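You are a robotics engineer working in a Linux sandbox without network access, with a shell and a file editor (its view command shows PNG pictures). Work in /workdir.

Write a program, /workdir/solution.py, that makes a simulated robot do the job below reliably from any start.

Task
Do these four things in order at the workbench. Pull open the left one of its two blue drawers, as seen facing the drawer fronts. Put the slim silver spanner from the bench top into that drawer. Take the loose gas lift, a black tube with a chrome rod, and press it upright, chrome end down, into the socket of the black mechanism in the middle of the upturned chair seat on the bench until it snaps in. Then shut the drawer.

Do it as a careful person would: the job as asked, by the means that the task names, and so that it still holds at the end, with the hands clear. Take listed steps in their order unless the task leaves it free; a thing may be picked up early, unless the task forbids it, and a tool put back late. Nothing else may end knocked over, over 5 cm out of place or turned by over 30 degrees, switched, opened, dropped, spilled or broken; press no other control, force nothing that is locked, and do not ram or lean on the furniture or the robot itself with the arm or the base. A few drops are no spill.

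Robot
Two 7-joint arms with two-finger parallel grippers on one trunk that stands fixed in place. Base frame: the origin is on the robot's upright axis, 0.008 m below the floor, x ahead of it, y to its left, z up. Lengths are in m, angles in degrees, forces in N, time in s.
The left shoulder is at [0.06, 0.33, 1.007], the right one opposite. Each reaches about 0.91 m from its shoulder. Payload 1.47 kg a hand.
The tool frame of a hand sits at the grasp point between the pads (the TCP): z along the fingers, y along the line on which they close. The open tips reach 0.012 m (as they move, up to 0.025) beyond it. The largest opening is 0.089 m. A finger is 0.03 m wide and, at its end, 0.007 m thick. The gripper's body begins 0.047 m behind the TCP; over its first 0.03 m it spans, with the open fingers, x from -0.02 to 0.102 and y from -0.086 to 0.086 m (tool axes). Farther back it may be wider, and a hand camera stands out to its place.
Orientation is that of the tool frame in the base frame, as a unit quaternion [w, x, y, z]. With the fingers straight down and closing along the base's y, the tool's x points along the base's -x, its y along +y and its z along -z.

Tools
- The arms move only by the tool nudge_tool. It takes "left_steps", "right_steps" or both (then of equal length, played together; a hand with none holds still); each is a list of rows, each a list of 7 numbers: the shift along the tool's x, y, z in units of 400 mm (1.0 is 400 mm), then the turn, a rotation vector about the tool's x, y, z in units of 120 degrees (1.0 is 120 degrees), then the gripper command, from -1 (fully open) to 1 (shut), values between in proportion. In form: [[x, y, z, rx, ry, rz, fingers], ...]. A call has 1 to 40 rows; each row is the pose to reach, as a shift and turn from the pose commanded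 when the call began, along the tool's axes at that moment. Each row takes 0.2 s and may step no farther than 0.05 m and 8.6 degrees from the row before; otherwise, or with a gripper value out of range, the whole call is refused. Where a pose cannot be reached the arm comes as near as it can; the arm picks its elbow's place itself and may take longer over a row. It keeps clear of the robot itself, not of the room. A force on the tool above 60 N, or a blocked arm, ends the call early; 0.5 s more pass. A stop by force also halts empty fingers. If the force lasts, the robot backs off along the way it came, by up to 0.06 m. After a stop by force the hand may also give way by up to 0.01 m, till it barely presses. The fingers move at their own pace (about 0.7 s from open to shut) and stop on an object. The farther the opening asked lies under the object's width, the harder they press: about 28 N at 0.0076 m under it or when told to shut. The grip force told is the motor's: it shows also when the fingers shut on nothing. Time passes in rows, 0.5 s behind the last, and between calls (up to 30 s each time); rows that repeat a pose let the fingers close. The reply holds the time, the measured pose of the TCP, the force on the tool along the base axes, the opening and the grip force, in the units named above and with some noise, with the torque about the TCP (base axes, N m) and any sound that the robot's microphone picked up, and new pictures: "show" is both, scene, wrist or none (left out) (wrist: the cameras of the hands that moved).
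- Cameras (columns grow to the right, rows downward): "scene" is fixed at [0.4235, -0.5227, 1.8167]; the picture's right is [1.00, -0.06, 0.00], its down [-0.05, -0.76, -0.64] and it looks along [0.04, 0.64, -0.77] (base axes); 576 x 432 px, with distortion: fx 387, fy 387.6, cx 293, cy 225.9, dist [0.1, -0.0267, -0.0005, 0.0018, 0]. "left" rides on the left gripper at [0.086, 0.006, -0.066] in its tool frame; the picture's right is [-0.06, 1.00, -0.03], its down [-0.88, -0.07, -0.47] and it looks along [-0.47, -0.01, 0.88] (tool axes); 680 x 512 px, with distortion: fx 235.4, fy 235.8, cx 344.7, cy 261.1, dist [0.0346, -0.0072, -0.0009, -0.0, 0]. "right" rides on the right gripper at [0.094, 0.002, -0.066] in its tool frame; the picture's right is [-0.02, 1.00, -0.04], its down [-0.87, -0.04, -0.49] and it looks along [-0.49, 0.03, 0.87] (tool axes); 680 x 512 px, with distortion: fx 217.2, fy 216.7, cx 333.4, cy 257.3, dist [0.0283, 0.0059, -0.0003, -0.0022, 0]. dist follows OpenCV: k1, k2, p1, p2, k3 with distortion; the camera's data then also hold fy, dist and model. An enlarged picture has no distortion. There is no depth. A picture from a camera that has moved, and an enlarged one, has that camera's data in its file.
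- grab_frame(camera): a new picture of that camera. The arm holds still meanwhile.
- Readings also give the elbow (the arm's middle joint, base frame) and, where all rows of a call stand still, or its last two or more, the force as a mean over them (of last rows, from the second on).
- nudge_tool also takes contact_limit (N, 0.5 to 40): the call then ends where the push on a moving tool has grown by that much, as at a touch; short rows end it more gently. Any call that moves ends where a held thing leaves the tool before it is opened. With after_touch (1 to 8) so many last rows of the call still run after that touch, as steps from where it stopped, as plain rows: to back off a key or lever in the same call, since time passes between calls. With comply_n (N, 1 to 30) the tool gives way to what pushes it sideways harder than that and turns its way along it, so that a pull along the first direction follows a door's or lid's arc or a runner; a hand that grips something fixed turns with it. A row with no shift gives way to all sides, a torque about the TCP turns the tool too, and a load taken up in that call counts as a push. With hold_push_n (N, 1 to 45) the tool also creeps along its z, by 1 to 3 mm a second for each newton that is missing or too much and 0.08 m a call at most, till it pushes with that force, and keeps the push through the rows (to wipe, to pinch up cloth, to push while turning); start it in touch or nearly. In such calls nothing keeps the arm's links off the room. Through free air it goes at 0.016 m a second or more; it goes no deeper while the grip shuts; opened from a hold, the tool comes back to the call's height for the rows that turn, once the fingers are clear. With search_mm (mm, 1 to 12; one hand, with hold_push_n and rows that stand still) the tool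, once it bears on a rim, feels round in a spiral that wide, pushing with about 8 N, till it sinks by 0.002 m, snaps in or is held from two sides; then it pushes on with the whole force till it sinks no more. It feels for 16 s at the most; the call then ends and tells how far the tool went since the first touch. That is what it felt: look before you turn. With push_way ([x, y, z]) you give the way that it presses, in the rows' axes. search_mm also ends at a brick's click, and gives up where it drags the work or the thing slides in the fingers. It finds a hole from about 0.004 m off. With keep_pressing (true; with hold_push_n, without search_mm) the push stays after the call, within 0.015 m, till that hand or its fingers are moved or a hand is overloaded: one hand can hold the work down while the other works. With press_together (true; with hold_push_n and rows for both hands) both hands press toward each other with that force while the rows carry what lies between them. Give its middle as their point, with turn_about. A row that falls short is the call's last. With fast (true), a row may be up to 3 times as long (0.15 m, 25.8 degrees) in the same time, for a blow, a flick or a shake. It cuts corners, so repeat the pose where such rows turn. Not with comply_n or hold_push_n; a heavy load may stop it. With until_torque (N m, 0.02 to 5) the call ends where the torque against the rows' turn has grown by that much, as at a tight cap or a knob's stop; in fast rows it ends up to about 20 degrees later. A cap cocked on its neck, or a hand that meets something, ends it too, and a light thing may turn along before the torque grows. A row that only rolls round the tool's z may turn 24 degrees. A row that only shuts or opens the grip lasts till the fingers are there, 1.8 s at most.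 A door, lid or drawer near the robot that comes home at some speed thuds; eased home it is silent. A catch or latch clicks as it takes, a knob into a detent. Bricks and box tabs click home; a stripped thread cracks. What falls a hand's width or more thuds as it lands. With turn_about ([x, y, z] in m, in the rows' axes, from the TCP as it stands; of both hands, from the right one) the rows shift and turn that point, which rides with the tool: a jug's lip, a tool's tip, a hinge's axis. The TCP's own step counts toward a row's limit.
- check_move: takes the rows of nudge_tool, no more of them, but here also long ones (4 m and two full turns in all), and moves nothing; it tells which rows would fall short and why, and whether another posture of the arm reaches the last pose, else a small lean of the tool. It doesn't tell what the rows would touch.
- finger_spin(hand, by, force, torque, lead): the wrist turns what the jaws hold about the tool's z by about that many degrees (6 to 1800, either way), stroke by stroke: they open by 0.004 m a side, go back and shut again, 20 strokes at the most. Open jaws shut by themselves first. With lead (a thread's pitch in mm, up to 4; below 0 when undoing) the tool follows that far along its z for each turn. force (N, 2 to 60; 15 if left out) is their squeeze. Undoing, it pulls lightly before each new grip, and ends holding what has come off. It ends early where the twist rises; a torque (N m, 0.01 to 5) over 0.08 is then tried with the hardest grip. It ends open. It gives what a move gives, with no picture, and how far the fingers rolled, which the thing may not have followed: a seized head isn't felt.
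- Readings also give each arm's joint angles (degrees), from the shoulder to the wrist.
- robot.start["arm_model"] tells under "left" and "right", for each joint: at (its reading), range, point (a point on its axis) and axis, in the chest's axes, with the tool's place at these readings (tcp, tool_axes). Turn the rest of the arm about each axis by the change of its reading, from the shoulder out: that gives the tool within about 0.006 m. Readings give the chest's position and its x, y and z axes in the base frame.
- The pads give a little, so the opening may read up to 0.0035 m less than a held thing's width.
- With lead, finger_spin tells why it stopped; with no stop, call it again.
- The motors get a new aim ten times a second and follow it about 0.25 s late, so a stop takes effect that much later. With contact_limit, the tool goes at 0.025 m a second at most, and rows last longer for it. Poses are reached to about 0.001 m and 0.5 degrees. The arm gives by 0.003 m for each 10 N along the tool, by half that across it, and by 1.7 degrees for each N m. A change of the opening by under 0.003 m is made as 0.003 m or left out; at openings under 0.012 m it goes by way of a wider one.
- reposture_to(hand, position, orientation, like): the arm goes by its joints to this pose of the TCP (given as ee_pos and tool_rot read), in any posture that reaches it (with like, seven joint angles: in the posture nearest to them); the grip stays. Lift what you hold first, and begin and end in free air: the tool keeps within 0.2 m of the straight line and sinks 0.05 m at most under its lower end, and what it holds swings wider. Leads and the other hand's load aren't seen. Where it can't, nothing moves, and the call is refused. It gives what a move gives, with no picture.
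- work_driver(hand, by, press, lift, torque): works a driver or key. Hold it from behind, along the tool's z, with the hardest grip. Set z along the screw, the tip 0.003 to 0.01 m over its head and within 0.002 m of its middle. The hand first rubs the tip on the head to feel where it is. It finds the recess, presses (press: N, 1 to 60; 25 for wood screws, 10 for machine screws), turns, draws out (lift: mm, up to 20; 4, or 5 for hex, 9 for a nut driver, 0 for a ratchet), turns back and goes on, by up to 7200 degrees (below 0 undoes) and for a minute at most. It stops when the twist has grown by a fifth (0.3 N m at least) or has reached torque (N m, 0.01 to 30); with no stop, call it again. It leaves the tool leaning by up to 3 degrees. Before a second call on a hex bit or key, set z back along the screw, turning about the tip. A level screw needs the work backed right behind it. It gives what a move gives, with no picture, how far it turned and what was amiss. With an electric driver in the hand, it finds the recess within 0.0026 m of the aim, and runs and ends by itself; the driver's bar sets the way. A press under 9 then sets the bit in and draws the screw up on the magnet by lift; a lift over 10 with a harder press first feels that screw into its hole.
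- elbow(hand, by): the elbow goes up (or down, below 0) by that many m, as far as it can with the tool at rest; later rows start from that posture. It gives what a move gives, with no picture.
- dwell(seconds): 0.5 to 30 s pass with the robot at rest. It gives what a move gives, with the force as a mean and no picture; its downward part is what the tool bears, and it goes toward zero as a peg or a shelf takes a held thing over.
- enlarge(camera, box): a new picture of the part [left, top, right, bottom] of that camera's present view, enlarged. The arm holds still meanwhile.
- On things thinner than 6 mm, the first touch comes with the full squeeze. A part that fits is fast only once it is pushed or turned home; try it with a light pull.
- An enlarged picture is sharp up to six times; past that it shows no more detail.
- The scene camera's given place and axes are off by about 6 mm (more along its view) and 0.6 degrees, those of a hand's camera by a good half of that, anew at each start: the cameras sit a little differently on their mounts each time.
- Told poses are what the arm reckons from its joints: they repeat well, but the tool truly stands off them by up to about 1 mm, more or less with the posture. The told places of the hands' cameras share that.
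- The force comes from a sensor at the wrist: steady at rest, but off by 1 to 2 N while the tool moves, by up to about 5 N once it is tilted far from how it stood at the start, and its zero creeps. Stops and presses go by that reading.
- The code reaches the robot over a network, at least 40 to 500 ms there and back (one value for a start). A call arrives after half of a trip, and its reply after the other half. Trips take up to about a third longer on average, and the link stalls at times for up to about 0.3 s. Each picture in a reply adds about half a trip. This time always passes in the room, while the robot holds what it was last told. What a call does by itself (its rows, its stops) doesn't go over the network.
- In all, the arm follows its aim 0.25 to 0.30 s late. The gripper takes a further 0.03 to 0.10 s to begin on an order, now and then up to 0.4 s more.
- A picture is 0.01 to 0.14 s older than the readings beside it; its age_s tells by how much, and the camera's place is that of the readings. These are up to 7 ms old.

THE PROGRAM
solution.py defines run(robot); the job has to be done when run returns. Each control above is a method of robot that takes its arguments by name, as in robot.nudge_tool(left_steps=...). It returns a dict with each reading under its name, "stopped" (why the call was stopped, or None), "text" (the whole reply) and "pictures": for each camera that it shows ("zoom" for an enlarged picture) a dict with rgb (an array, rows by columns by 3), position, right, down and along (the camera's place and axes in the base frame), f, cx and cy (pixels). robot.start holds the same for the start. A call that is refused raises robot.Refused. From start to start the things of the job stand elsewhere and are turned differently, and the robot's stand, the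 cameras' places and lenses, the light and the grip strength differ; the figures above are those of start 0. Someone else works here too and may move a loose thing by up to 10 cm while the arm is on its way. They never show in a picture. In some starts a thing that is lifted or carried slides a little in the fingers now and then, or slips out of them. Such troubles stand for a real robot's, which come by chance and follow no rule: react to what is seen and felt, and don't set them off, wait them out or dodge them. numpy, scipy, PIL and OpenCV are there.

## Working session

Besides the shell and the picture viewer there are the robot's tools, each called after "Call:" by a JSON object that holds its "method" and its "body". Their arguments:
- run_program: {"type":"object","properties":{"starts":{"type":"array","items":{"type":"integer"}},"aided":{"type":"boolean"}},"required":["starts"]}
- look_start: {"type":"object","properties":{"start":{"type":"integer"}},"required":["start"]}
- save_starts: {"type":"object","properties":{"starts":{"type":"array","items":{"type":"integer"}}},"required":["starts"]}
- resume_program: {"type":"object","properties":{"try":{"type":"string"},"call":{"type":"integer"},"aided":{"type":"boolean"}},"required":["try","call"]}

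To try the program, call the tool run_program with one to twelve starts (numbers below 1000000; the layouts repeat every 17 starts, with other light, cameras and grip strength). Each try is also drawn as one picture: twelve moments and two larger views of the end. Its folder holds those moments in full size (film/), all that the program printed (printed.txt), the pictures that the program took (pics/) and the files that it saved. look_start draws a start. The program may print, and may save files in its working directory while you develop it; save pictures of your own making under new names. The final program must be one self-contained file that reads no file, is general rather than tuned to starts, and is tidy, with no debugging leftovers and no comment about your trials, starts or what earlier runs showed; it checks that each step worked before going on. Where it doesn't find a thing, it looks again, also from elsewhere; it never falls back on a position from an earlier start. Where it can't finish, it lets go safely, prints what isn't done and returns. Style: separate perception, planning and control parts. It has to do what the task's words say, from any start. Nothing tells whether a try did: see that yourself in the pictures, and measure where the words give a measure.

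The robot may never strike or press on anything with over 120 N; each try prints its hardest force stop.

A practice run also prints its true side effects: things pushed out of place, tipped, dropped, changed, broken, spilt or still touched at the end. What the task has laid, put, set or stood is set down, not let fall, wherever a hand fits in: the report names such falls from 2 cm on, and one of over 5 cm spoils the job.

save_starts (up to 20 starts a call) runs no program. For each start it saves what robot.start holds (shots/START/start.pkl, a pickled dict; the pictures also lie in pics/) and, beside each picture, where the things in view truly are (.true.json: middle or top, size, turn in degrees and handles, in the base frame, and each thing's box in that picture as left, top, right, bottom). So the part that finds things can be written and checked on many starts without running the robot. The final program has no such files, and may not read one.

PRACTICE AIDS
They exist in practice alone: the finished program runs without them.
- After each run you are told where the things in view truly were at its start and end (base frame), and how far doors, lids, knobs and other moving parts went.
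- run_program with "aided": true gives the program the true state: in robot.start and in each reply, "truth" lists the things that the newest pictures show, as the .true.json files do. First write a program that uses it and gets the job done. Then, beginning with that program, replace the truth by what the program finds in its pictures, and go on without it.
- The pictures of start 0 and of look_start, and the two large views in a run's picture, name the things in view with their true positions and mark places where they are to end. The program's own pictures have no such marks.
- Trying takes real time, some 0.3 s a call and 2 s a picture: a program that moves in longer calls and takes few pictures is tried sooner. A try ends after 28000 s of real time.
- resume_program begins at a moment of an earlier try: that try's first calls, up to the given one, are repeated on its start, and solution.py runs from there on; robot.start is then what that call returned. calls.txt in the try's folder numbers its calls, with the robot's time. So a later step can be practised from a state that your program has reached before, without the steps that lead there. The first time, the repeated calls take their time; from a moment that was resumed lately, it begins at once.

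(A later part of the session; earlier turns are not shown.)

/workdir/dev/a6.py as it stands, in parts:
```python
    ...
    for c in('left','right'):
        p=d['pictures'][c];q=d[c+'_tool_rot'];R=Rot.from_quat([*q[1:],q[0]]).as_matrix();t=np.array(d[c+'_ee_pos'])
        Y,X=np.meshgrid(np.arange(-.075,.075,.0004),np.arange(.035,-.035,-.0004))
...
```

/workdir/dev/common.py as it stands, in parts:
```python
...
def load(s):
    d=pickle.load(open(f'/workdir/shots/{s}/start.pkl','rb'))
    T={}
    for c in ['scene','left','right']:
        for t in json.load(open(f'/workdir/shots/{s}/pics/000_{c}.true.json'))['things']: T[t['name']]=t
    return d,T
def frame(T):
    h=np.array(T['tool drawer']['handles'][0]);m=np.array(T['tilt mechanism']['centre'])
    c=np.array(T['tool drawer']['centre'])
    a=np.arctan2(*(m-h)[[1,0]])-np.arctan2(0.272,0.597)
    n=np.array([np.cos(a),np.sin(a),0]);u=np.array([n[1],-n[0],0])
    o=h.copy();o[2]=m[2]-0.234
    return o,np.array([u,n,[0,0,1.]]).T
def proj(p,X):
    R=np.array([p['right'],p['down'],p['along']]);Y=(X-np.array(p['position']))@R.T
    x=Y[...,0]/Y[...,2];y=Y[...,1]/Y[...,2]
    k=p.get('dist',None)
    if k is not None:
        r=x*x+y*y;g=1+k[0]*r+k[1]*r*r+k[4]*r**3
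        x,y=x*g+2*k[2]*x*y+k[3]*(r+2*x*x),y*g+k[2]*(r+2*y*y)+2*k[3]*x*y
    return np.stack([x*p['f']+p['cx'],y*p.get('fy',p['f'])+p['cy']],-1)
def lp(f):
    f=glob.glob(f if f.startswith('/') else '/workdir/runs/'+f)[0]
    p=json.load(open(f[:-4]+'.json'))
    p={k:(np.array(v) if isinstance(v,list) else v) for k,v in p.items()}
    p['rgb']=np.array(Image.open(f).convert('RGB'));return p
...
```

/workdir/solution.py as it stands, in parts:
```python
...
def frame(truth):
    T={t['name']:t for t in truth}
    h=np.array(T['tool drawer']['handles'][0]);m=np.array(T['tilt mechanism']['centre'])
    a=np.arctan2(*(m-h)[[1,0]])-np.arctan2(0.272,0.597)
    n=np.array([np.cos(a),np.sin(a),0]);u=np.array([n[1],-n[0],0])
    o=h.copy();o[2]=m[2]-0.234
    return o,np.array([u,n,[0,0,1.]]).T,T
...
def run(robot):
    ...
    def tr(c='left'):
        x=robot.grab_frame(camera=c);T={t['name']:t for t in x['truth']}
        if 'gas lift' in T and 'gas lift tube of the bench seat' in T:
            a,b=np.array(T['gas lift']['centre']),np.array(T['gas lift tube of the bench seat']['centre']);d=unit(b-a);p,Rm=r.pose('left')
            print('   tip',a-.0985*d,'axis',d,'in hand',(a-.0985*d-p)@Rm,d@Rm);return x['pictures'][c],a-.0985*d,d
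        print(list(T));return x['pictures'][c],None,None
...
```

View /workdir/dev/v.png

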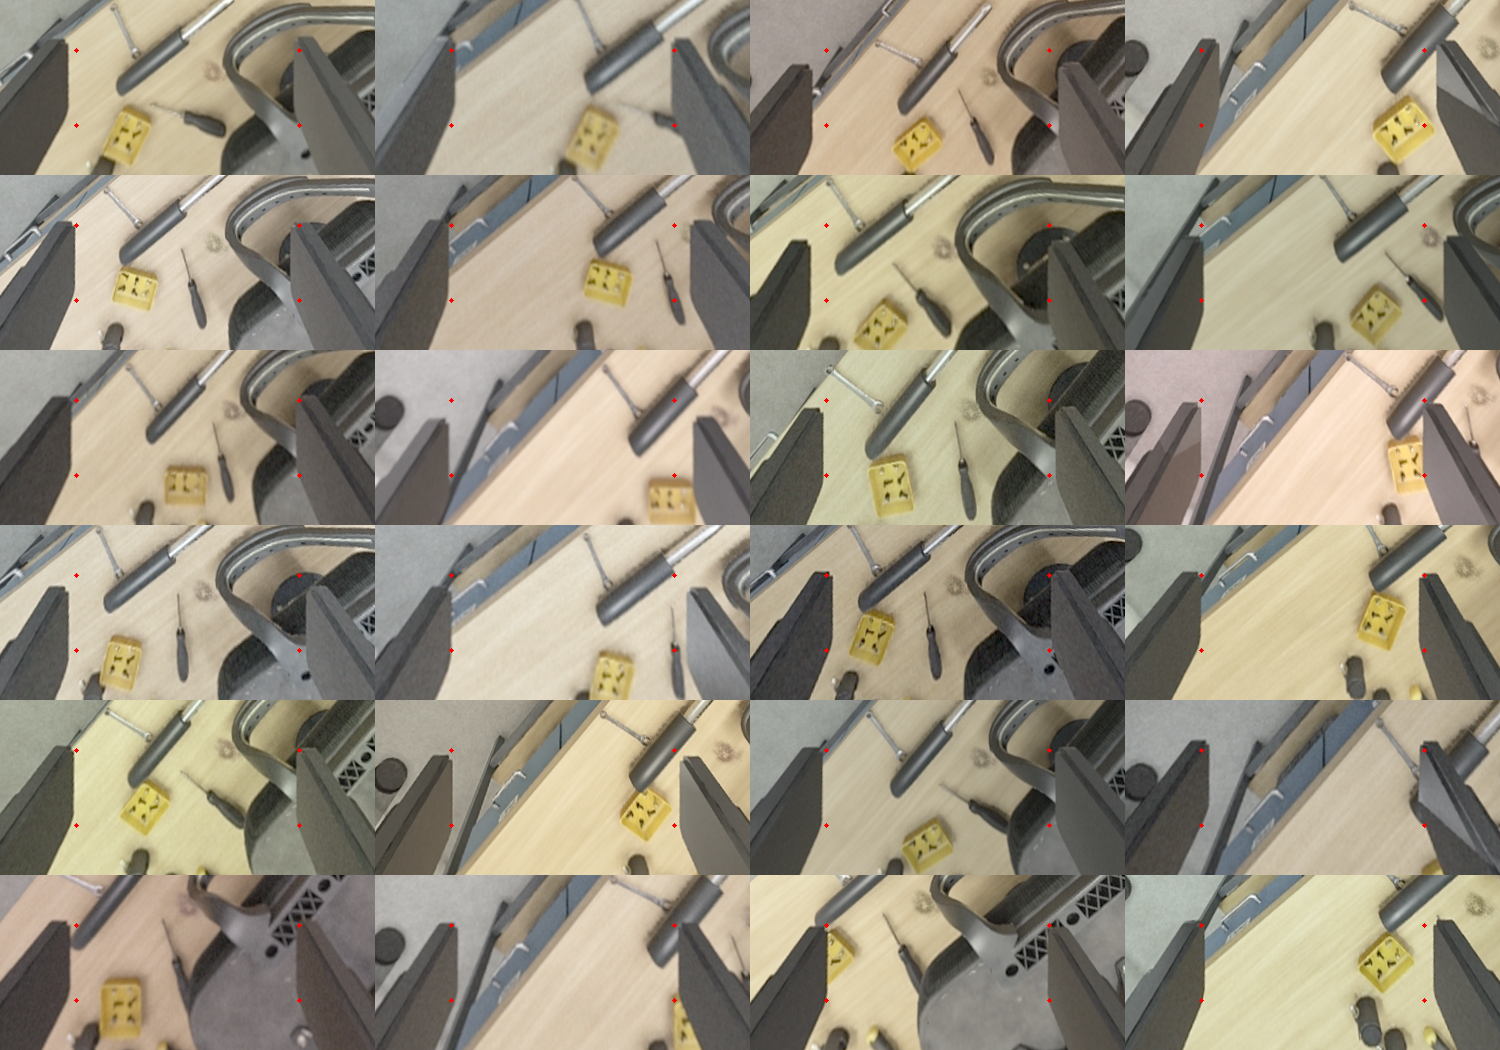

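```bash
cd /workdir/dev; cat > a7.py <<'E'
from common import *
a=lp('002*/pics/004_left.png')['rgb'][290:512,60:620]
b=lp('003*/pics/027_left.png')['rgb'][280:502,60:620]
im=np.vstack([a,b]);im=(255*(im/255.)**.5).astype('u1')
Image.fromarray(cv2.resize(im,None,fx=2.5,fy=2.5,interpolation=cv2.INTER_CUBIC)).save('v.png')
E
python3 a7.py
```

```text
(no output)
```

View /workdir/dev/v.png

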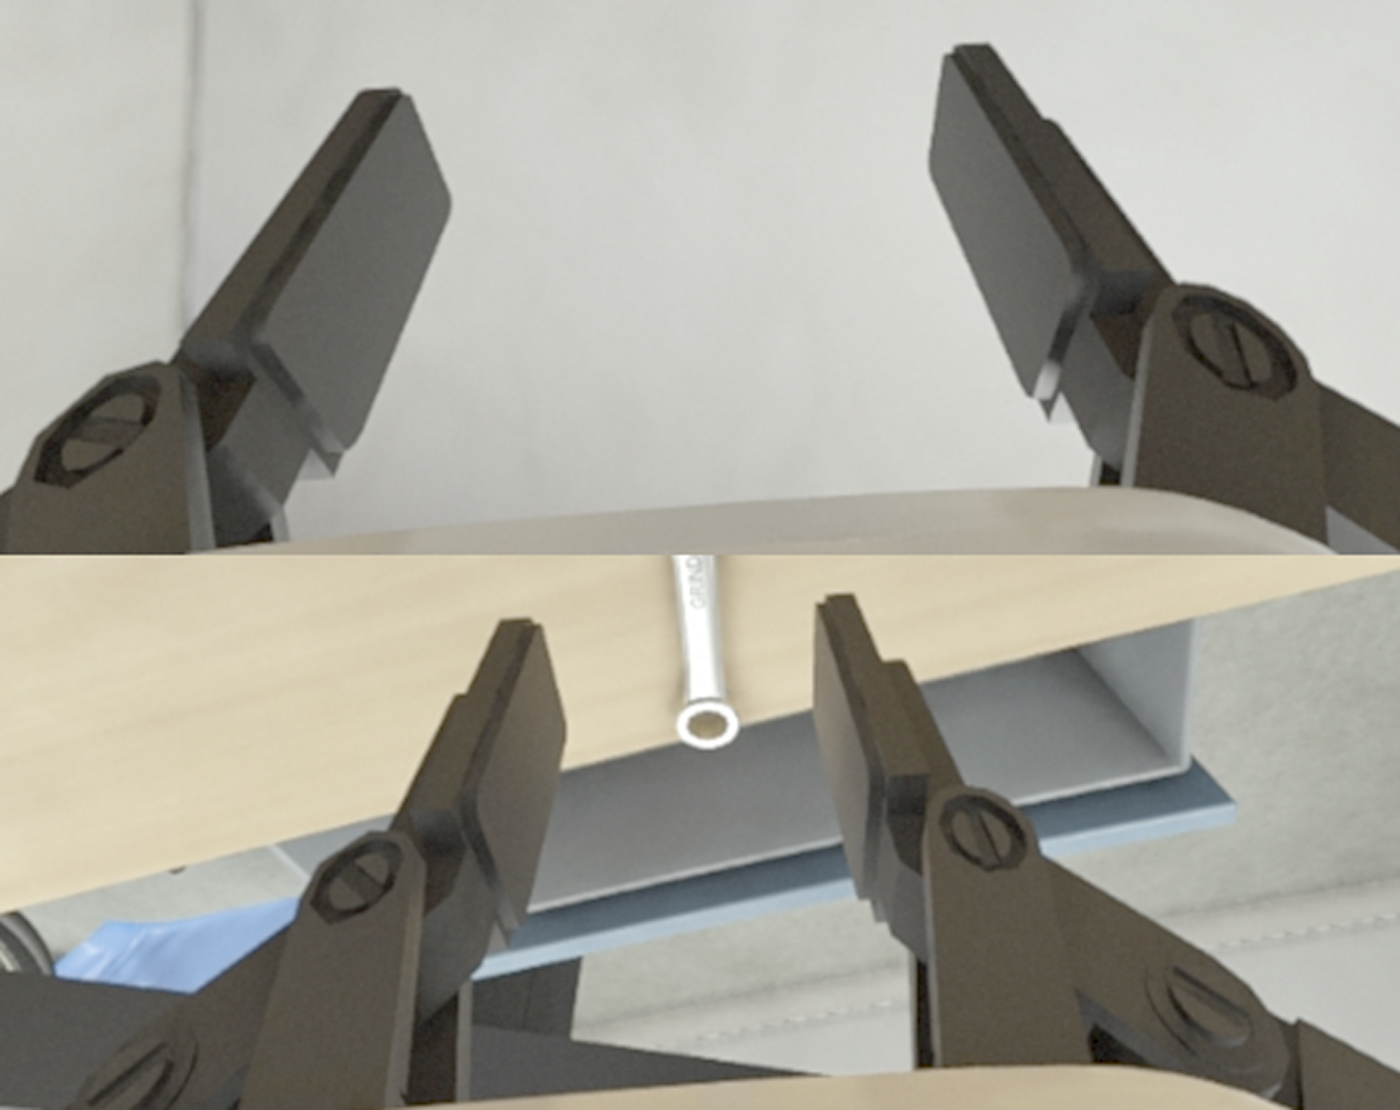

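```bash
mkdir -p /workdir/src && cd /workdir/src && cat > 10_head.py <<'E'
"""Open the left drawer, lay the spanner in it, press the gas lift into the seat, shut the drawer.

The file has four parts: geometry helpers, perception (pictures to places), planning (places to hand
poses) and control (hand poses to robot calls, with a check after each step).
Lengths are in m, forces in N, and angles in degrees unless they are joint vectors (radians).
"""
from dataclasses import dataclass, replace

import cv2
import numpy as np
from scipy import ndimage
from scipy.optimize import least_squares
from scipy.spatial.transform import Rotation

UP = np.array([0.0, 0.0, 1.0])

# The robot.
FULL_OPENING = 0.089
FINGER_HALF_WIDTH = 0.015
FINGER_THICKNESS = 0.007
STAND_FRONT = 0.16          # x of the front face of the beam that carries the arms

# The shapes of the things.
TUBE_RADIUS = 0.025
TUBE_LENGTH = 0.235
ROD_RADIUS = 0.014
ROD_LENGTH = 0.166          # the part that stands out of the tube
SOCKET_RADIUS = 0.0145
SOCKET_DEPTH = 0.036
SPANNER_LENGTH = 0.175
SPANNER_WIDTH = 0.013
SEAT_WIDTH = 0.48
HANDLE_LENGTH = 0.14
HANDLE_STANDOFF = 0.034     # from the middle of the bar to the drawer's face
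DRAWER_WIDTH = 0.52


# ======================================================================================================
# Geometry
# ======================================================================================================

def unit(v):
    v = np.asarray(v, float)
    return v / np.linalg.norm(v, axis=-1, keepdims=True)


def level(v):
    """The horizontal part of a vector."""
    return np.asarray(v, float) * [1, 1, 0]


def distance(a, b):
    return float(np.linalg.norm(np.asarray(a) - b))


def angle_between(a, b):
    return float(np.degrees(np.arccos(np.clip(unit(a) @ unit(b), -1, 1))))


def heading(degrees):
    return np.array([np.cos(np.radians(degrees)), np.sin(np.radians(degrees)), 0.0])


def turn(axis, degrees):
    return Rotation.from_rotvec(unit(axis) * np.radians(degrees)).as_matrix()


def tool_axes(z, x):
    """The rotation whose third axis is z and whose first axis is as near to x as it can be."""
    z = unit(z)
    x = unit(x - z * (z @ x))
    return np.column_stack([x, np.cross(z, x), z])


def span(a, b, count):
    return np.linspace(np.asarray(a, float), np.asarray(b, float), count)


def grid(*values):
    """All combinations of the given coordinate values, one point a row."""
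    return np.stack(np.meshgrid(*values, indexing="ij"), -1).reshape(-1, len(values))


def tip_reach(opening):
    """How far the fingertips stand beyond the TCP: the fingers swing on 55 mm links."""
    return np.sqrt(0.055 ** 2 - (opening / 2 - 0.009) ** 2) - 0.030


@dataclass(frozen=True)
class Pose:
    """A frame: its origin and, as columns, its axes."""
    position: np.ndarray
    axes: np.ndarray

    def to_base(self, points):
        return np.asarray(points, float) @ self.axes.T + self.position

    def to_local(self, points):
        return (np.asarray(points, float) - self.position) @ self.axes

    def shifted(self, by):
        return replace(self, position=self.position + by)

    def at_height(self, z):
        return self.shifted((z - self.position[2]) * UP)


class Bench(Pose):
    """A frame on the top's front edge: x to the right as seen facing the drawers, y inward, z up."""

    @classmethod
    def facing(cls, point, inward):
        return cls(np.asarray(point, float), np.column_stack([np.cross(inward, UP), inward, UP]))

    @property
    def right(self):
        return self.axes[:, 0]

    @property
    def inward(self):
        return self.axes[:, 1]

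    @property
    def top(self):
        return self.position[2]


@dataclass(frozen=True)
class Bar:
    """A long thing: a point on its axis and the axis' direction."""
    point: np.ndarray
    along: np.ndarray


E
cat > 20_view.py <<'E'
# ======================================================================================================
# Perception
# ======================================================================================================

def brightness(rgb):
    return np.log(rgb.mean(-1) + 8)


def warmth(rgb):
    return np.log((rgb[..., 0] + rgb[..., 1] + 16) / (2 * rgb[..., 2] + 16))


def blur(image, sigma):
    return cv2.GaussianBlur(np.asarray(image, np.float32), (0, 0), sigma)


def ramp(value, zero_at, one_at):
    return np.clip((value - zero_at) / (one_at - zero_at), 0, 1).astype(np.float32)


def opened(mask, rows, columns):
    return cv2.morphologyEx(mask.astype(np.uint8), cv2.MORPH_OPEN, np.ones((rows, columns), np.uint8)) > 0


def pick(image, pixels):
    """The image's values at fractional (column, row) places."""
    return ndimage.map_coordinates(image, [pixels[..., 1], pixels[..., 0]], order=1, mode="nearest")


class Sheet:
    """A raster on a plane in the room, on which pictures can be compared in true size."""

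    def __init__(self, origin, first, second, first_range, second_range, cell):
        self.origin, self.first, self.second, self.cell = origin, first, second, cell
        self.a, self.b = np.meshgrid(np.arange(*first_range, cell), np.arange(*second_range, cell))
        self.points = origin + self.a[..., None] * first + self.b[..., None] * second

    @classmethod
    def around(cls, centre, half, cell):
        return cls(centre, heading(0), heading(90), (-half, half), (-half, half), cell)

    def direction(self, degrees):
        return np.cos(np.radians(degrees)) * self.first + np.sin(np.radians(degrees)) * self.second

    def stencil(self, half, degrees=0.0):
        """Coordinates along and across a direction, for drawing a template of this sheet's scale."""
        steps = np.arange(-int(half / self.cell), int(half / self.cell) + 1) * self.cell
        a, b = np.meshgrid(steps, steps)
        c, s = heading(degrees)[:2]
        return c * a + s * b, c * b - s * a


def correlate(image, template):
    return cv2.filter2D(np.asarray(image, np.float32), -1, np.asarray(template, np.float32),
                        borderType=cv2.BORDER_CONSTANT)


def share(mask):
    """A template that takes the mean over a mask."""
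    return mask / max(mask.sum(), 1)


def peak(score):
    return np.unravel_index(np.argmax(score), score.shape)


class View:
    """A picture with its camera. For a hand's camera, also the hand's pose and the mount's correction."""

    def __init__(self, picture, hand=None, opening=FULL_OPENING, mount_shift=(0, 0, 0)):
        self.rgb = np.asarray(picture["rgb"], np.float32)
        self.hand = hand
        self.position = np.array(picture["position"], float)
        self.axes = np.column_stack([picture["right"], picture["down"], picture["along"]])
        self.focal = np.array([picture["f"], picture.get("fy", picture["f"])], float)
        self.centre = np.array([picture["cx"], picture["cy"]], float)
        self.dist = np.array(picture.get("dist", np.zeros(5)), float)
        self.size = np.array(self.rgb.shape[1::-1])
        self.free = np.ones(self.rgb.shape[:2], np.uint8)
        if hand is not None:
            self.position += hand.axes @ mount_shift
            self._mask_own_hand(opening)

    def _mask_own_hand(self, opening):
        gap, tip = opening / 2, tip_reach(opening)
        parts = [grid([-0.03, 0.03], [-0.09, 0.09], [-0.041, -0.06])]
        for side in (-1, 1):
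            parts.append(grid([-0.018, 0.018], side * (gap + np.array([-0.002, 0.011])), [tip + 0.002, -0.05]))
            parts.append(np.vstack([grid([-0.02, 0.022], side * (gap + np.array([0, 0.028])), [tip - 0.038]),
                                    grid([-0.02, 0.022], side * (gap + np.array([0, 0.075])), [-0.05])]))
        for part in parts:
            outline = cv2.convexHull(self.project(self.hand.to_base(part)).astype(np.int32))
            cv2.fillConvexPoly(self.free, outline, 0)

    def project(self, points):
        local = (np.asarray(points, float) - self.position) @ self.axes
        depth = np.maximum(local[..., 2], 1e-3)
        x, y = local[..., 0] / depth, local[..., 1] / depth
        k1, k2, p1, p2, k3 = self.dist
        r2 = x * x + y * y
        gain = 1 + r2 * (k1 + r2 * (k2 + r2 * k3))
        bent = np.stack([x * gain + 2 * p1 * x * y + p2 * (r2 + 2 * x * x),
                         y * gain + 2 * p2 * x * y + p1 * (r2 + 2 * y * y)], -1)
        return np.where((r2 < 4)[..., None], bent, np.stack([x, y], -1)) * self.focal + self.centre

    def rays(self, pixels):
        flat = (np.asarray(pixels, float).reshape(-1, 1, 2) - self.centre) / self.focal
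        straight = cv2.undistortPoints(flat, np.eye(3), self.dist).reshape(-1, 2)
        return unit(np.column_stack([straight, np.ones(len(straight))]) @ self.axes.T)

    def on(self, points):
        """The colours at a raster of points, and which of the points the picture shows."""
        pixels = np.clip(self.project(points), -9, 9999).astype(np.float32)
        rgb = cv2.remap(self.rgb, pixels, None, cv2.INTER_LINEAR, borderMode=cv2.BORDER_REPLICATE)
        return rgb, cv2.remap(self.free, pixels, None, cv2.INTER_NEAREST) > 0

    def normals(self, points, along, outward):
        """The pixels of points on an outline, and the outline's outward normals in the picture."""
        pixels = self.project(points)
        normals = unit(self.project(points + 1e-4 * along) - pixels)[..., ::-1] * [1, -1]
        away = self.project(points + 1e-4 * outward) - pixels
        return pixels, normals * np.sign((normals * away).sum(-1, keepdims=True))

    def edges(self, pixels, normals, reach):
        """The steepest dark-to-light step along each normal, and its contrast."""
        steps = np.arange(-reach - 3, reach + 3.01, 0.25)
        profiles = pick(self.rgb.mean(-1), pixels[:, None] + steps[:, None] * normals[:, None])
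        slopes = ndimage.gaussian_filter1d(profiles, 3, axis=1, order=1)
        rows, best = np.arange(len(pixels)), 12 + np.argmax(slopes[:, 12:-12], 1)
        before, at, after = (slopes[rows, best + k] for k in (-1, 0, 1))
        fine = np.clip(0.5 * (after - before) / np.maximum(2 * at - before - after, 1e-6), -1, 1)
        contrast = np.log((profiles[rows, best + 10] + 8) / (profiles[rows, best - 10] + 8))
        return pixels + (steps[best] + 0.25 * fine)[:, None] * normals, contrast


def finger_outline():
    """Points on the outline of the open fingers as their camera sees it: place, tangent, outward."""
    gap, tip, half = FULL_OPENING / 2, tip_reach(FULL_OPENING), FINGER_HALF_WIDTH
    back = gap + FINGER_THICKNESS
    lines = [((-0.011, gap, tip), (0.011, gap, tip), (0, -1, 1), 12),
             ((-half, gap, tip - 0.004), (-half, gap, tip - 0.03), (-1, -1, 0), 14),
             ((half, back, tip - 0.002), (half, back, tip - 0.010), (1, 1, 0), 8),
             ((half, gap + 0.003, tip), (half, back - 0.0015, tip), (1, 0, 1), 4)]
    rows = [np.array([point, unit(np.subtract(b, a)), outward]) * [1, side, 1]
            for side in (-1, 1) for a, b, outward, count in lines for point in span(a, b, count)]
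    return np.array(rows).transpose(1, 0, 2)


def find_mount_shift(views):
    """How far a hand's camera truly stands from its told place (tool axes), judged by its open fingers."""
    points, along, outward = finger_outline()
    steps = np.arange(-0.013, 0.0131, 0.001)
    shifts = grid(steps, steps, steps)
    score, normals = -10 * np.linalg.norm(shifts, axis=1) ** 2, []
    for view in views:
        axes = view.hand.axes
        normals.append(view.normals(view.hand.to_base(points), along @ axes.T, outward @ axes.T)[1])
        pixels = view.project(view.hand.to_base(points - shifts[:, None]))
        light = blur(brightness(view.rgb), 0.8)
        step = pick(light, pixels + 1.5 * normals[-1]) - pick(light, pixels - 1.5 * normals[-1])
        score += np.tanh(np.maximum(step, -0.5 * step) / 0.5).mean(1) / len(views)
    if score.max() < 0.3:
        return None
    guess = shifts[np.argmax(score)]
    found = [view.edges(view.project(view.hand.to_base(points - guess)), normal, 3)
             for view, normal in zip(views, normals)]

    def misfit(shift):
        return np.concatenate([
            ((view.project(view.hand.to_base(points - shift)) - edge) * normal).sum(1)[contrast > 0.2]
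            for view, normal, (edge, contrast) in zip(views, normals, found)])

    return least_squares(misfit, guess, loss="soft_l1", f_scale=0.5, x_scale=1e-3).x


E
cat > ../dev/build.sh <<'E'
#!/bin/bash
cd /workdir; cat src/*.py > dev/sol.py
E
chmod +x ../dev/build.sh; ../dev/build.sh; cd ../dev; cat >> common.py <<'E'
def handpose(d,c):
    import sol
    q=d[c+'_tool_rot'];return sol.Pose(np.array(d[c+'_ee_pos']),sol.Rotation.from_quat([*q[1:],q[0]]).as_matrix())
E
cat > t1.py <<'E'
from common import *
from sol import *
import time
S=[];Rs=[]
pts,al,ou=finger_outline()
for s in range(37):
    d,T=load(s)
    for c in('left','right'):
        v=View(d['pictures'][c],handpose(d,c));t=time.time()
        sh=find_mount_shift([v])
        if sh is None: print(s,c,'fail');continue
        S.append(sh)
        px,n=v.normals(v.hand.to_base(pts-sh),al@v.hand.axes.T,ou@v.hand.axes.T);e,ct=v.edges(px,n,3)
        Rs.append(np.where(ct>.2,((e-px)*n).sum(1),np.nan))
S=np.array(S)*1000;Rs=np.array(Rs);print(time.time()-t,S.mean(0),S.std(0),abs(S).max(0))
print(np.nanmedian(Rs,0).round(1));print(np.nanmedian(abs(Rs),1).round(1))
E
python3 t1.py
```

```text
0.17572832107543945 [-1.338  -0.8249  0.8252] [2.8984 2.2857 3.4391] [8.6528 6.4344 7.8971]
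[ 0.1  0.1  0.1  0.2  0.2  0.2  0.1  0.2  0.2  0.3  0.2  0.3 -0.  -0.  -0.   0.  -0.  -0.  -0.   0.   0.   0.   0.1  0.1  0.1  0.2  0.2  0.3  0.3  0.3  0.3
  0.3  0.3  0.3 -0.9 -0.9 -0.8 -0.8  0.1  0.1  0.1  0.2  0.1  0.1  0.1  0.2  0.3  0.2  0.3  0.3  0.1  0.   0.   0.   0.1  0.1  0.   0.   0.1  0.1  0.1  0.1
  0.  -0.1  0.3  0.3  0.3  0.3  0.3  0.4  0.3  0.4 -0.6 -0.5 -0.5 -0.5]
[0.2 0.2 0.2 0.3 0.4 0.2 0.3 0.3 0.1 0.2 0.1 0.3 0.2 0.2 0.2 0.3 0.2 0.5 0.2 0.3 0.2 0.2 0.2 0.3 0.2 0.3 0.3 0.3 0.1 0.2 0.7 0.3 0.2 0.4 0.2 0.3 0.1 0.2 0.3
 0.2 0.2 0.4 0.2 0.3 0.2 0.4 0.3 0.4 0.2 0.2 0.3 0.2 0.2 0.4 0.3 0.3 0.3 0.2 0.2 0.3 0.1 0.4 0.2 0.3 0.4 0.3 0.2 0.4 0.2 0.4 0.2 0.2 0.2 0.2]
```

```bash
cd /workdir/src && cat > 22_bench.py <<'E'
def wood_and_grey(view):
    """The warmth that this camera gives to the bench's wood and to the room's greys."""
    rgb = blur(view.rgb, 3)[::4, ::4]
    values = warmth(rgb)[(view.free[::4, ::4] > 0) & (rgb.mean(-1) > np.percentile(rgb.mean(-1), 35))]
    grey, wood = np.percentile(values, [15, 85])
    for _ in range(5):
        warm = values > (grey + wood) / 2
        grey, wood = np.median(values[~warm]), np.median(values[warm])
    return wood, grey


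def woodiness(view, points, tones):
    """Warmth on a scale from grey (0) to wood (1); blue lies below zero."""
    rgb, seen = view.on(points)
    return (blur(warmth(rgb), 1) - tones[1]) / (tones[0] - tones[1]), seen


def find_top_height(views, tones):
    """The height at which the cameras agree best about the wooden top and the flat things on it."""
    heights, scores = np.arange(0.55, 0.95, 0.005), []
    for z in heights:
        sheet = Sheet(z * UP, heading(0), heading(90), (0.2, 1.2), (-0.7, 0.9), 0.006)
        details = []
        for view, tone in zip(views, tones):
            rgb, seen = view.on(sheet.points)
            light = brightness(rgb)
            detail = blur(light, 1) - blur(light, 3)
            wooden = blur(seen & (warmth(rgb) > np.mean(tone)), 5) > 0.55
            details.append(np.tanh(detail / 0.05) * (wooden & (blur(seen, 3) > 0.97)))
        scores.append(sum((a * b).sum() for i, a in enumerate(details) for b in details[:i]))
    return heights[np.argmax(ndimage.gaussian_filter1d(np.array(scores), 1))]


def find_bench(views):
    """The bench's frame, roughly: the top's height, and its front edge as the cameras outline it."""
    tones = [wood_and_grey(view) for view in views]
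    top = find_top_height(views, tones)
    sheet = Sheet(top * UP, heading(0), heading(90), (0.2, 1.2), (-0.7, 0.9), 0.003)
    votes, looks = 0, 0
    for view, tone in zip(views, tones):
        wood, seen = woodiness(view, sheet.points, tone)
        votes, looks = votes + ramp(wood, 0.3, 0.7) * seen, looks + seen
    wooden = (2 * votes - 1.6 * looks)[looks > 0]
    points = sheet.points[looks > 0]
    offsets = np.arange(-1.5, 1.5, sheet.cell)
    step = np.repeat([1.0, -1.0], 15)

    def best_edge(angles):
        sums = [np.histogram(points @ heading(a), offsets, weights=wooden)[0] for a in angles]
        score = np.array([np.convolve(s, step, "same") for s in sums]) * (offsets[:-1] > 0.2)
        row, column = peak(score)
        return angles[row], offsets[column], score.max() * sheet.cell / 15

    angle = best_edge(np.arange(-90, 90, 2.0))[0]
    angle, offset, strength = best_edge(angle + np.arange(-3, 3, 0.2))
    return Bench.facing(offset * heading(angle) + top * UP, heading(angle)) if strength > 1 else None


def blue_fronts(view, sheet):
    """The mask of the blue drawer fronts on an upright sheet."""
    wood, seen = woodiness(view, sheet.points, wood_and_grey(view))
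    return opened(seen & (wood < -0.45), int(0.012 / sheet.cell), int(0.04 / sheet.cell))


def find_left_drawer(view, bench):
    """The middle of the leftmost blue drawer front, roughly."""
    sheet = Sheet(bench.to_base([0, 0.015, 0]), bench.right, UP, (-1, 1.2), (-0.2, 0), 0.004)
    blue = blue_fronts(view, sheet)
    columns = np.flatnonzero(opened(blue.any(0)[None], 1, int(0.12 / sheet.cell)))
    if not len(columns):
        return None
    return bench.to_base([sheet.a[0, columns[0]] + DRAWER_WIDTH / 2, 0.015, sheet.b[blue].mean()])


def find_seat(views, bench):
    """The middle of the seat's upper face, roughly: the big square over the bench that is dark in all views."""
    best = (0.45, None)
    for height in np.arange(0.06, 0.36, 0.02):
        sheet = Sheet(bench.to_base([0, 0, height]), bench.right, bench.inward, (-1, 1.2), (-0.1, 1.2), 0.01)
        dark, looks = 0, 0
        for view in views:
            rgb, seen = view.on(sheet.points)
            light = rgb.mean(-1) / np.percentile(view.rgb[::4, ::4].mean(-1), 85)
            dark, looks = dark + ramp(light, 0.7, 0.5) * seen, looks + seen
        ring = np.max(np.abs(sheet.stencil(SEAT_WIDTH / 2 + 0.1)), 0)
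        inside, outside = (correlate(dark, share(part)) / (correlate(looks, share(part)) + 0.1)
                           for part in (ring < SEAT_WIDTH / 2, ring >= SEAT_WIDTH / 2))
        score = (inside - 0.7 * outside) * (sheet.b > 0.15)
        if score.max() > best[0]:
            best = (score.max(), sheet.points[peak(score)])
    return best[1]


E
../dev/build.sh; cd ../dev; cat > t2.py <<'E'
from common import *
from sol import *
import time,sys
for s in range(int(sys.argv[1]),int(sys.argv[2])):
    d,T=load(s);o,B=frame(T);t=time.time()
    vs=[View(d['pictures']['scene'])]
    for c in('left','right'):
        v=View(d['pictures'][c],handpose(d,c));vs.append(View(d['pictures'][c],handpose(d,c),mount_shift=find_mount_shift([v])))
    b=find_bench(vs)
    if b is None: print(s,'fail');continue
    L=lambda x:None if x is None else ((x-o)@B).round(3)
    print(s,'yaw %.1f n %.3f z %.3f'%(np.degrees(b.inward@B[:,0]),-b.to_local(o)[1],b.top-o[2]),L(find_left_drawer(vs[2],b)),L(find_seat(vs,b)),'%.1f'%(time.time()-t))
E
export OMP_NUM_THREADS=1; python3 t2.py 0 18 > o1.txt & python3 t2.py 18 37 > o2.txt; wait; cat o1.txt o2.txt
```

```text
0 yaw 0.2 n -0.003 z 0.007 [ 0.017  0.012 -0.078] [-0.261  0.498  0.267] 2.1
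1 yaw -0.5 n -0.005 z 0.010 [ 0.018  0.01  -0.073] [-0.274  0.533  0.23 ] 1.9
2 yaw 0.2 n 0.012 z 0.005 [ 0.019  0.027 -0.108] [-1.081  0.814  0.085] 1.8
3 yaw -1.2 n -0.010 z 0.015 [ 0.016  0.005 -0.068] [-0.266  0.644  0.195] 1.9
4 yaw -0.6 n 0.002 z -0.003 [ 0.014  0.017 -0.086] [-0.282  0.549  0.217] 2.1
5 yaw 1.0 n 0.009 z 0.001 [ 0.012  0.024 -0.096] [-1.134  0.71   0.061] 2.1
6 yaw -0.2 n 0.012 z 0.009 [ 0.019  0.027 -0.099] [-0.279  0.571  0.209] 2.1
7 yaw -0.7 n 0.007 z 0.008 [ 0.027  0.022 -0.083] [-1.101  0.313  0.068] 2.0
8 yaw 1.4 n 0.010 z 0.010 [ 0.011  0.025 -0.087] [-0.036  0.391  0.35 ] 1.9
9 yaw 0.6 n 0.005 z 0.001 [ 0.015  0.019 -0.09 ] [-0.183  0.417  0.301] 1.9
10 yaw -0.3 n 0.003 z -0.001 [ 0.024  0.018 -0.086] [-0.281  0.531  0.219] 1.9
11 yaw 0.1 n 0.019 z 0.004 [ 0.014  0.034 -0.11 ] [0.659 0.607 0.064] 1.9
12 yaw -1.1 n 0.002 z 0.005 [ 0.02   0.018 -0.092] [-0.278  0.557  0.185] 1.9
13 yaw 1.0 n 0.014 z 0.012 [ 0.018  0.029 -0.093] [-0.282  0.569  0.212] 1.9
14 yaw 0.1 n 0.010 z 0.011 [ 0.011  0.025 -0.1  ] [-0.808  0.551  0.291] 2.0
15 yaw -0.4 n 0.003 z 0.002 [ 0.015  0.018 -0.087] [-0.258  0.531  0.222] 2.0
16 yaw 0.7 n 0.006 z 0.011 [ 0.015  0.021 -0.084] [-0.279  0.58   0.211] 2.0
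17 yaw -1.4 n 0.010 z -0.003 [ 0.016  0.025 -0.105] [-0.28   0.603  0.197] 2.1
18 yaw -0.3 n 0.018 z 0.005 [ 0.016  0.033 -0.112] [-0.841  0.534  0.285] 2.0
19 yaw -1.2 n -0.002 z 0.010 [ 0.023  0.014 -0.071] [-0.277  0.582  0.21 ] 1.8
20 yaw -0.0 n 0.009 z 0.015 [ 0.021  0.024 -0.084] [-1.143  0.369  0.075] 1.8
21 yaw -0.2 n 0.017 z 0.002 [ 0.017  0.032 -0.106] [-0.985  0.673  0.222] 1.9
22 yaw -0.4 n -0.002 z 0.016 [ 0.024  0.013 -0.069] [-0.272  0.526  0.236] 1.9
23 yaw 0.2 n 0.000 z 0.009 [ 0.035  0.015 -0.069] [-0.272  0.591  0.209] 1.9
24 yaw -1.1 n 0.015 z -0.017 [ 0.02   0.031 -0.112] [-0.28   0.54   0.203] 2.2
25 yaw -0.2 n 0.002 z -0.005 [ 0.022  0.017 -0.093] [-0.28   0.561  0.195] 2.2
26 yaw 1.0 n 0.011 z 0.006 [ 0.019  0.026 -0.093] [-0.284  0.586  0.206] 2.2
27 yaw 0.3 n 0.008 z -0.001 [ 0.021  0.023 -0.093] [-0.22   0.52   0.279] 2.2
28 yaw -0.3 n 0.014 z 0.009 [ 0.018  0.029 -0.105] [-0.278  0.583  0.209] 2.2
29 yaw -0.5 n 0.010 z 0.010 [ 0.017  0.025 -0.106] [-1.19  0.86  0.11] 2.3
30 yaw 0.2 n 0.003 z 0.007 [ 0.019  0.018 -0.084] [-0.277  0.574  0.227] 2.3
31 yaw -1.3 n 0.006 z 0.001 [ 0.011  0.021 -0.095] [0.666 0.621 0.061] 2.3
32 yaw -0.2 n 0.024 z -0.008 [ 0.011  0.039 -0.126] [-0.426  0.432  0.332] 2.0
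33 yaw -0.3 n 0.004 z -0.009 [ 0.011  0.019 -0.092] [-0.267  0.502  0.231] 2.0
34 yaw -0.4 n 0.007 z -0.003 [ 0.017  0.022 -0.087] [-0.281  0.525  0.217] 2.1
35 yaw -0.1 n 0.011 z 0.005 [ 0.018  0.026 -0.091] [-0.277  0.6    0.205] 1.9
36 yaw -0.6 n 0.009 z 0.000 [ 0.021  0.025 -0.102] [-0.275  0.556  0.2  ] 1.8
```

```bash
cd /workdir/src && cat > 30_plan.py <<'E'
# ======================================================================================================
# Planning
# ======================================================================================================

class Chain:
    """An arm's kinematics."""

    def __init__(self, model, chest):
        self.rest = np.radians(model["at"])
        self.limits = np.radians(model["range"]) + [0.08, -0.08]
        self.points = chest.to_base(model["point"])
        self.directions = unit(model["axis"]) @ chest.axes.T
        self.tool = Pose(chest.to_base(model["tcp"]), chest.axes @ np.array(model["tool_axes"]).T)
        self.shoulder, elbow, wrist = self.points[[0, 3, 5]]
        self.length = distance(self.shoulder, elbow) + distance(elbow, wrist)
        offset = self.tool.to_local(wrist)
        self.wrist_back, self.wrist_aside = -offset[2], np.hypot(*offset[:2])

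    def slack(self, pose):
        """How much farther the arm could stretch at this pose; below zero the pose is out of reach."""
        x, y, z = pose.to_local(self.shoulder)
        return self.length - np.hypot(z + self.wrist_back, np.hypot(x, y) - self.wrist_aside)

    def outward(self, point):
        return unit(level(point - self.shoulder))

    def forward(self, joints):
        """For rows of joint angles: the TCP, the tool's axes, and each joint's point and direction."""
        rotation, shift = np.tile(np.eye(3), (len(joints), 1, 1)), np.zeros((len(joints), 3))
        points, directions = [], []
        for point, direction, angle in zip(self.points, self.directions, (joints - self.rest).T):
            points.append(rotation @ point + shift)
            directions.append(rotation @ direction)
            rotation = rotation @ Rotation.from_rotvec(angle[:, None] * direction).as_matrix()
            shift = points[-1] - rotation @ point
        return (rotation @ self.tool.position + shift, rotation @ self.tool.axes,
                np.stack(points, 1), np.stack(directions, 1))

    def posture(self, pose):
        """Joint angles for a pose with the elbow high and the joints far from their ends, or None."""
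        joints = 0.7 * np.random.default_rng(0).uniform(*self.limits.T, (120, 7))
        for _ in range(70):
            tcp, axes, points, directions = self.forward(joints)
            twist = Rotation.from_matrix(pose.axes @ axes.transpose(0, 2, 1)).as_rotvec()
            error = np.hstack([pose.position - tcp, 0.3 * twist])
            effect = np.concatenate([np.cross(directions, tcp[:, None] - points), 0.3 * directions], 2)
            damped = effect.transpose(0, 2, 1) @ effect + 2e-4 * np.eye(6)
            step = (effect @ np.linalg.solve(damped, error[..., None]))[..., 0]
            step /= np.maximum(1, np.abs(step).max(1, keepdims=True) / 0.4)
            joints = np.clip(joints + step, *self.limits.T)
        reached = np.linalg.norm(error, axis=1) < 0.002
        strain = ((2 * (joints - self.limits.mean(1)) / np.ptp(self.limits, axis=1)) ** 2).sum(1)
        return joints[np.argmin(strain - 3 * points[:, 3, 2] + 1e3 * ~reached)] if reached.any() else None


def pitched(forward, degrees):
    """Tool axes that point forward and down by so many degrees, with the camera on the upper side."""
    c, s = heading(degrees)[:2]
    return tool_axes(c * forward - s * UP, s * forward + c * UP)


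def between(start, end, step, turn_step, eased=False):
    """Poses on the straight way from one pose to another, no farther apart than the steps."""
    twist = Rotation.from_matrix(start.axes.T @ end.axes).as_rotvec()
    count = max(distance(start.position, end.position) / step, np.degrees(np.linalg.norm(twist)) / turn_step)
    parts = np.linspace(0, 1, int(np.ceil(count * (1.5 if eased else 1) + 1e-6)) + 1)[1:]
    if eased:
        parts = parts * parts * (3 - 2 * parts)
    return [Pose(start.position + part * (end.position - start.position),
                 start.axes @ Rotation.from_rotvec(part * twist).as_matrix()) for part in parts]


def rest_pose(chain, bench):
    """High over the bench's level, ahead of the arm's own shoulder and clear of the other arm."""
    forward = heading(10 * np.sign(chain.shoulder[1]))
    return Pose(chain.shoulder + 0.38 * forward, pitched(forward, 70)).at_height(bench.top + 0.42)


def handle_axes(bench, pitch):
    """Tool axes that face the drawer, with the fingers closing across its bar."""
    return tool_axes(pitched(bench.inward, pitch)[:, 2], -bench.right)


def handle_look(bench, handle, pitch, aside, away):
    axes = handle_axes(bench, pitch)
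    return Pose(handle - away * axes[:, 2] + aside * bench.right, axes)


E
cat > 40_arm.py <<'E'
# ======================================================================================================
# Control
# ======================================================================================================

class Failure(Exception):
    """A step did not work."""


class Rig:
    """The link to the robot: its newest readings, the sounds heard, and the scene camera."""

    def __init__(self, robot):
        self.robot = robot
        self.readings = robot.start
        self.sounds = []
        self.left, self.right = Arm(self, "left"), Arm(self, "right")

    def act(self, tool, **arguments):
        self.readings = getattr(self.robot, tool)(**arguments)
        if self.readings.get("heard"):
            self.sounds.append(str(self.readings["heard"]))
        return self.readings["stopped"]

    def picture(self, camera):
        return self.robot.grab_frame(camera=camera)["pictures"][camera]

    def enlarged(self, camera, view, centre, width):
        """An enlarged picture that spans at least this width round a point."""
        height = np.clip(view.focal[1] * width / max((centre - view.position) @ view.axes[:, 2], 0.01),
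                         view.size[1] / 6, view.size[1] - 2)
        half = view.size * height / view.size[1] / 2
        middle = np.clip(view.project(centre), half, view.size - half)
        box = [int(v) for v in (*(middle - half), *(middle + half))]
        return self.robot.enlarge(camera=camera, box=box)["pictures"]["zoom"]


class Arm:
    """One arm with its gripper and camera."""

    def __init__(self, rig, name):
        self.rig, self.name = rig, name
        start = rig.readings
        chest = Pose(np.array(start["chest position"]), np.array(start["chest axes"]).T)
        self.chain = Chain(start["arm_model"][name], chest)
        self.asked_opening = 0.0 if self.reading("grasp_force") > 10 else min(self.opening, FULL_OPENING)
        self.mount_shift = np.zeros(3)

    def reading(self, key):
        return np.array(self.rig.readings[f"{self.name}_{key}"], float)

    @property
    def pose(self):
        return Pose(self.reading("ee_pos"), Rotation.from_quat(np.roll(self.reading("tool_rot"), -1)).as_matrix())

    @property
    def opening(self):
        return float(self.reading("width"))

    @property
    def force(self):
        return self.reading("force")

    def view(self, picture):
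        return View(picture, self.pose, self.opening, self.mount_shift)

    def look(self):
        return self.view(self.rig.picture(self.name))

    def look_closer(self, view, centre, width):
        return self.view(self.rig.enlarged(self.name, view, centre, width))

    def _rows(self, poses):
        now = self.pose
        fingers = np.clip(1 - 2 * self.asked_opening / FULL_OPENING, -1, 1)
        rows = [[*now.to_local(pose.position) / 0.4,
                 *Rotation.from_matrix(now.axes.T @ pose.axes).as_rotvec(degrees=True) / 120, fingers]
                for pose in poses]
        return {f"{self.name}_steps": np.array(rows).tolist()}

    def follow(self, poses, **options):
        """Goes through the poses, one a row. Returns why it was stopped, or None."""
        for first in range(0, len(poses), 40):
            stopped = self.rig.act("nudge_tool", **self._rows(poses[first:first + 40]), **options)
            if stopped:
                return stopped
        return None

    def move(self, pose, step=0.035, turn_step=7, eased=False, opening=None, **options):
        if opening is not None:
            self.asked_opening = opening
        return self.follow(between(self.pose, pose, step, turn_step, eased), **options)

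    def grip(self, opening, **options):
        return self.move(self.pose, opening=opening, **options)

    def can_reach(self, *poses):
        return "every row is in reach" in self.rig.robot.check_move(**self._rows(poses))["text"]

    def travel(self, pose):
        """Goes through free air to a pose, and into a relaxed posture."""
        joints = self.chain.posture(pose)
        if joints is None:
            raise Failure(f"a pose is out of the {self.name} arm's reach")
        self.rig.act("reposture_to", hand=self.name, position=pose.position.tolist(),
                     orientation=np.roll(Rotation.from_matrix(pose.axes).as_quat(), 1).tolist(),
                     like=np.degrees(joints).tolist())


E
cat > ../dev/hook.py <<'E'

# ---- development hook (not part of the final program)
import pickle as _pk, sys as _sys, time as _time
np.set_printoptions(precision=4, suppress=True, linewidth=200)
_log = open("log.txt", "w")
def LOG(*a): print(*a, file=_log, flush=True)
def _where():
    f = _sys._getframe(2); out = []
    while f:
        n = f.f_code.co_name
        if n == 'run': break
        if n not in ('follow', 'move', '<listcomp>', '<lambda>', '<genexpr>', 'look', 'attempt'): out.append(n)
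        f = f.f_back
    return '<'.join(out[:3])
_act = Rig.act
def _act2(self, tool, **kw):
    h = kw.get('hand') or ('left' if 'left_steps' in kw or tool == 'dwell' else 'right')
    try: r = _act(self, tool, **kw)
    except Exception as e:
        LOG('REFUSED', _where(), tool, e); raise
    l = self.readings
    extra = {k: v for k, v in l.items() if not k.startswith(('left', 'right', 'chest', 'stop')) and k not in ('t', 'text', 'pictures', 'truth', 'arm_model')}
    LOG(l['t'], _where(), h[0], tool[:3], l[h + '_ee_pos'], 'F', l[h + '_force'], 'T', l[h + '_wrist_torque'], 'w', l[h + '_width'], 'q', [round(x) for x in l[h + '_joint angles']], (r or '')[:130], extra or '')
    return r
Rig.act = _act2
_view = Arm.view; _n = [0]; TAG = ['']; _truth = [None]
def _picture(self, camera):
    x = self.robot.grab_frame(camera=camera); _truth[0] = x.get('truth'); return x['pictures'][camera]
Rig.picture = _picture
def _view2(self, picture):
    v = _view(self, picture); _n[0] += 1
    name = 'v%03d_%s_%s.pkl' % (_n[0], self.name[0], TAG[0] or _where().replace('<', '-'))
    q = dict(picture); q['rgb'] = cv2.imencode('.png', np.asarray(picture['rgb']))[1]
    _pk.dump(dict(pic=q, p=v.hand.position, R=v.hand.axes, w=self.opening, shift=self.mount_shift, truth=_truth[0]), open(name, 'wb'))
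    LOG('   view', name)
    return v
Arm.view = _view2
E
cat > ../dev/e6.py <<'E'
def run(robot):
    rig=Rig(robot);L,Rr=rig.left,rig.right;st=robot.start
    T={t['name']:t for t in st['truth']}
    h=np.array(T['tool drawer']['handles'][0]);m=np.array(T['tilt mechanism']['centre'])
    b=Bench.facing([h[0],h[1],m[2]-.234],heading(np.degrees(np.arctan2(*(m-h)[[1,0]])-np.arctan2(0.272,0.597))));u,n=b.right,b.inward
    for a in(L,Rr):
        TAG[0]='start';a.mount_shift=find_mount_shift([a.view(st['pictures'][a.name])])
    def look(a,tag): TAG[0]=tag;return a.look()
    Rr.travel(rest_pose(Rr.chain,b));L.travel(rest_pose(L.chain,b))
    Rr.travel(handle_look(b,h,55,-.05,.30));look(Rr,'h1')
    Rr.move(handle_look(b,h,25,.03,.15).__class__(handle_look(b,h,25,.03,.15).position,handle_axes(b,45)));look(Rr,'h2')
    A=handle_axes(b,45);G=Pose(h-.006*A[:,2],A)
    Rr.move(G.shifted(-.045*A[:,2]),opening=.034);Rr.move(G,step=.004,contact_limit=6);Rr.grip(0,comply_n=3)
    d=min(.26,((h+.034*n-.26*u)[0]-.18)/n[0]);p=Rr.pose
    txt=robot.check_move(**Rr._rows([p.shifted(-k*n) for k in np.arange(.02,.301,.02)]))['text'];LOG(d,txt)
    while not Rr.can_reach(*between(p,p.shifted(-d*n),.03,9)) and d>.1: d-=.02
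    Rr.move(p.shifted(-d*n),step=.012,eased=True,comply_n=5);LOG('pulled',d,(p.position-Rr.pose.position)@b.axes)
    Rr.grip(.034);Rr.move(Rr.pose.shifted(-.04*A[:,2]));Rr.move(Pose(Rr.pose.position+.12*UP+.03*n,handle_axes(b,55)))
    Rr.move(Pose(b.to_base([0,-.1,.12]),handle_axes(b,70)),opening=.089)
    Rr.move(Pose(b.to_base([0,-.16,.16]),pitched(n,75)));look(Rr,'tub')
    Rr.travel(rest_pose(Rr.chain,b))
    sh=b.to_local(L.chain.shoulder)
    for k,du in enumerate((0,.4)):
        L.travel(Pose(b.to_base([sh[0]+du,sh[1]+.35,.55]),pitched(n,30)));v=look(L,'seat%d'%k)
        L.look_closer(v,b.to_base([-.27,.57,.22]),.3)
    S=b.to_base([-.282,.597,.268]);o=L.chain.outward(S)
    for k,(back,up,pi) in enumerate(((.13,.14,25),(.07,.13,10))):
        L.move(Pose(S-back*o+up*UP,pitched(o,pi)));v=look(L,'sock%d'%k);L.look_closer(v,S,.09)
    L.move(Pose(S-.35*o+.15*UP,pitched(o,45)))
    c=b.to_base([0,.2,0]);o=L.chain.outward(c)
    L.travel(Pose(c-.15*o+.3*UP,pitched(o,65)));look(L,'top')
    T.update({t['name']:t for t in _truth[0]})
    if 'gas lift' in T:
        a=unit(np.subtract(T['gas lift tube of the bench seat']['centre'],T['gas lift']['centre']));g=T['gas lift']['centre']+(.19-.0985)*a
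        L.move(Pose(g+.11*UP,pitched(a,90)));look(L,'lift')
    sp=np.array(T['spanner']['centre']);a=heading(T['spanner']['yaw'])
    P=Pose(sp+.11*UP,pitched(a,90))
    while L.chain.slack(P)<.012: P=P.shifted(-.01*o)
    L.move(P);look(L,'span')
E
cd ..; dev/build.sh; cat dev/sol.py dev/hook.py dev/e6.py > solution.py; df -h /workdir | tail -1
```

```text
/dev/vda        252G  1.6G   80G   2% /
```

Call:
{"method": "run_program", "body": {"starts": [11], "aided": true}}

```text
start 11: the program ran to its end; ended at 67 s after 38 calls; force stops 0; side effects: none; picture: runs/008_start11/film.png
truly, at the start (base frame, m): tool drawer middle [0.648, 0.284, 0.625], slid to 0.0 (shut 0.0, open 0.36); spanner middle [0.607, 0.181, 0.755], turned 47.0 degrees; tilt mechanism middle [0.769, 0.743, 0.985], turned -49.0 degrees; left-hand loop armrest middle [0.532, 0.646, 0.876], turned -49.0 degrees; long screw middle [0.472, 0.769, 0.961], turned -27.0 degrees; short screw middle [0.639, 0.77, 0.959], turned -165.0 degrees; gas lift middle [0.545, 0.411, 0.775], turned 41.0 degrees
truly, at the end (base frame, m): tool drawer middle [0.483, 0.143, 0.625], slid to 0.2176 (shut 0.0, open 0.36); spanner middle [0.607, 0.181, 0.755], turned 47.0 degrees; inside of the tool drawer top [0.51, 0.166, 0.597], turned 41.0 degrees; tilt mechanism middle [0.769, 0.743, 0.985], turned -49.0 degrees; gas lift tube of the bench seat middle [0.667, 0.272, 0.776], slid to -0.0 (shut -0.1, open 0.0); short screw middle [0.814, 0.206, 0.759], turned -5.0 degrees; gas lift middle [0.545, 0.411, 0.775], turned 41.0 degrees; long screw middle [0.848, 0.184, 0.759], turned 165.0 degrees; short screw middle [0.839, 0.228, 0.759], turned 42.0 degrees; adjustable spanner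 middle [0.624, 0.173, 0.604], turned 143.0 degrees; parts tray middle [0.855, 0.193, 0.763], turned 134.0 degrees; long screw middle [0.868, 0.15, 0.759], turned 71.0 degrees; tape measure middle [0.518, 0.311, 0.632], turned 78.0 degrees; long screw middle [0.869, 0.213, 0.759], turned -148.0 degrees; hex key middle [0.511, 0.07, 0.599], turned -107.0 degrees; long screw middle [0.898, 0.18, 0.759], turned 118.0 degrees
truly, parts that move: tool drawer slides from 0 (shut) to 360 (open) mm: 0 at the start, 0 to 217.6 on the way, 217.6 at the end; gas lift tube of the bench seat slides from -100 (shut) to 0 (open) mm: -0 at the start, -0 to -0 on the way, -0 at the end; tension knob of the bench seat turns from 0 (shut) to 1440 (open) degrees: 360 at the start, 360 to 360 on the way, 360 at the end; height lever of the bench seat turns from 0 (shut) to 7 (open) degrees: -0 at the start, -0 to -0 on the way, -0 at the end; driver bit turns from 0 (shut) to 360 (open) degrees: -0 at the start, -0 to -0 on the way, -0 at the end
```

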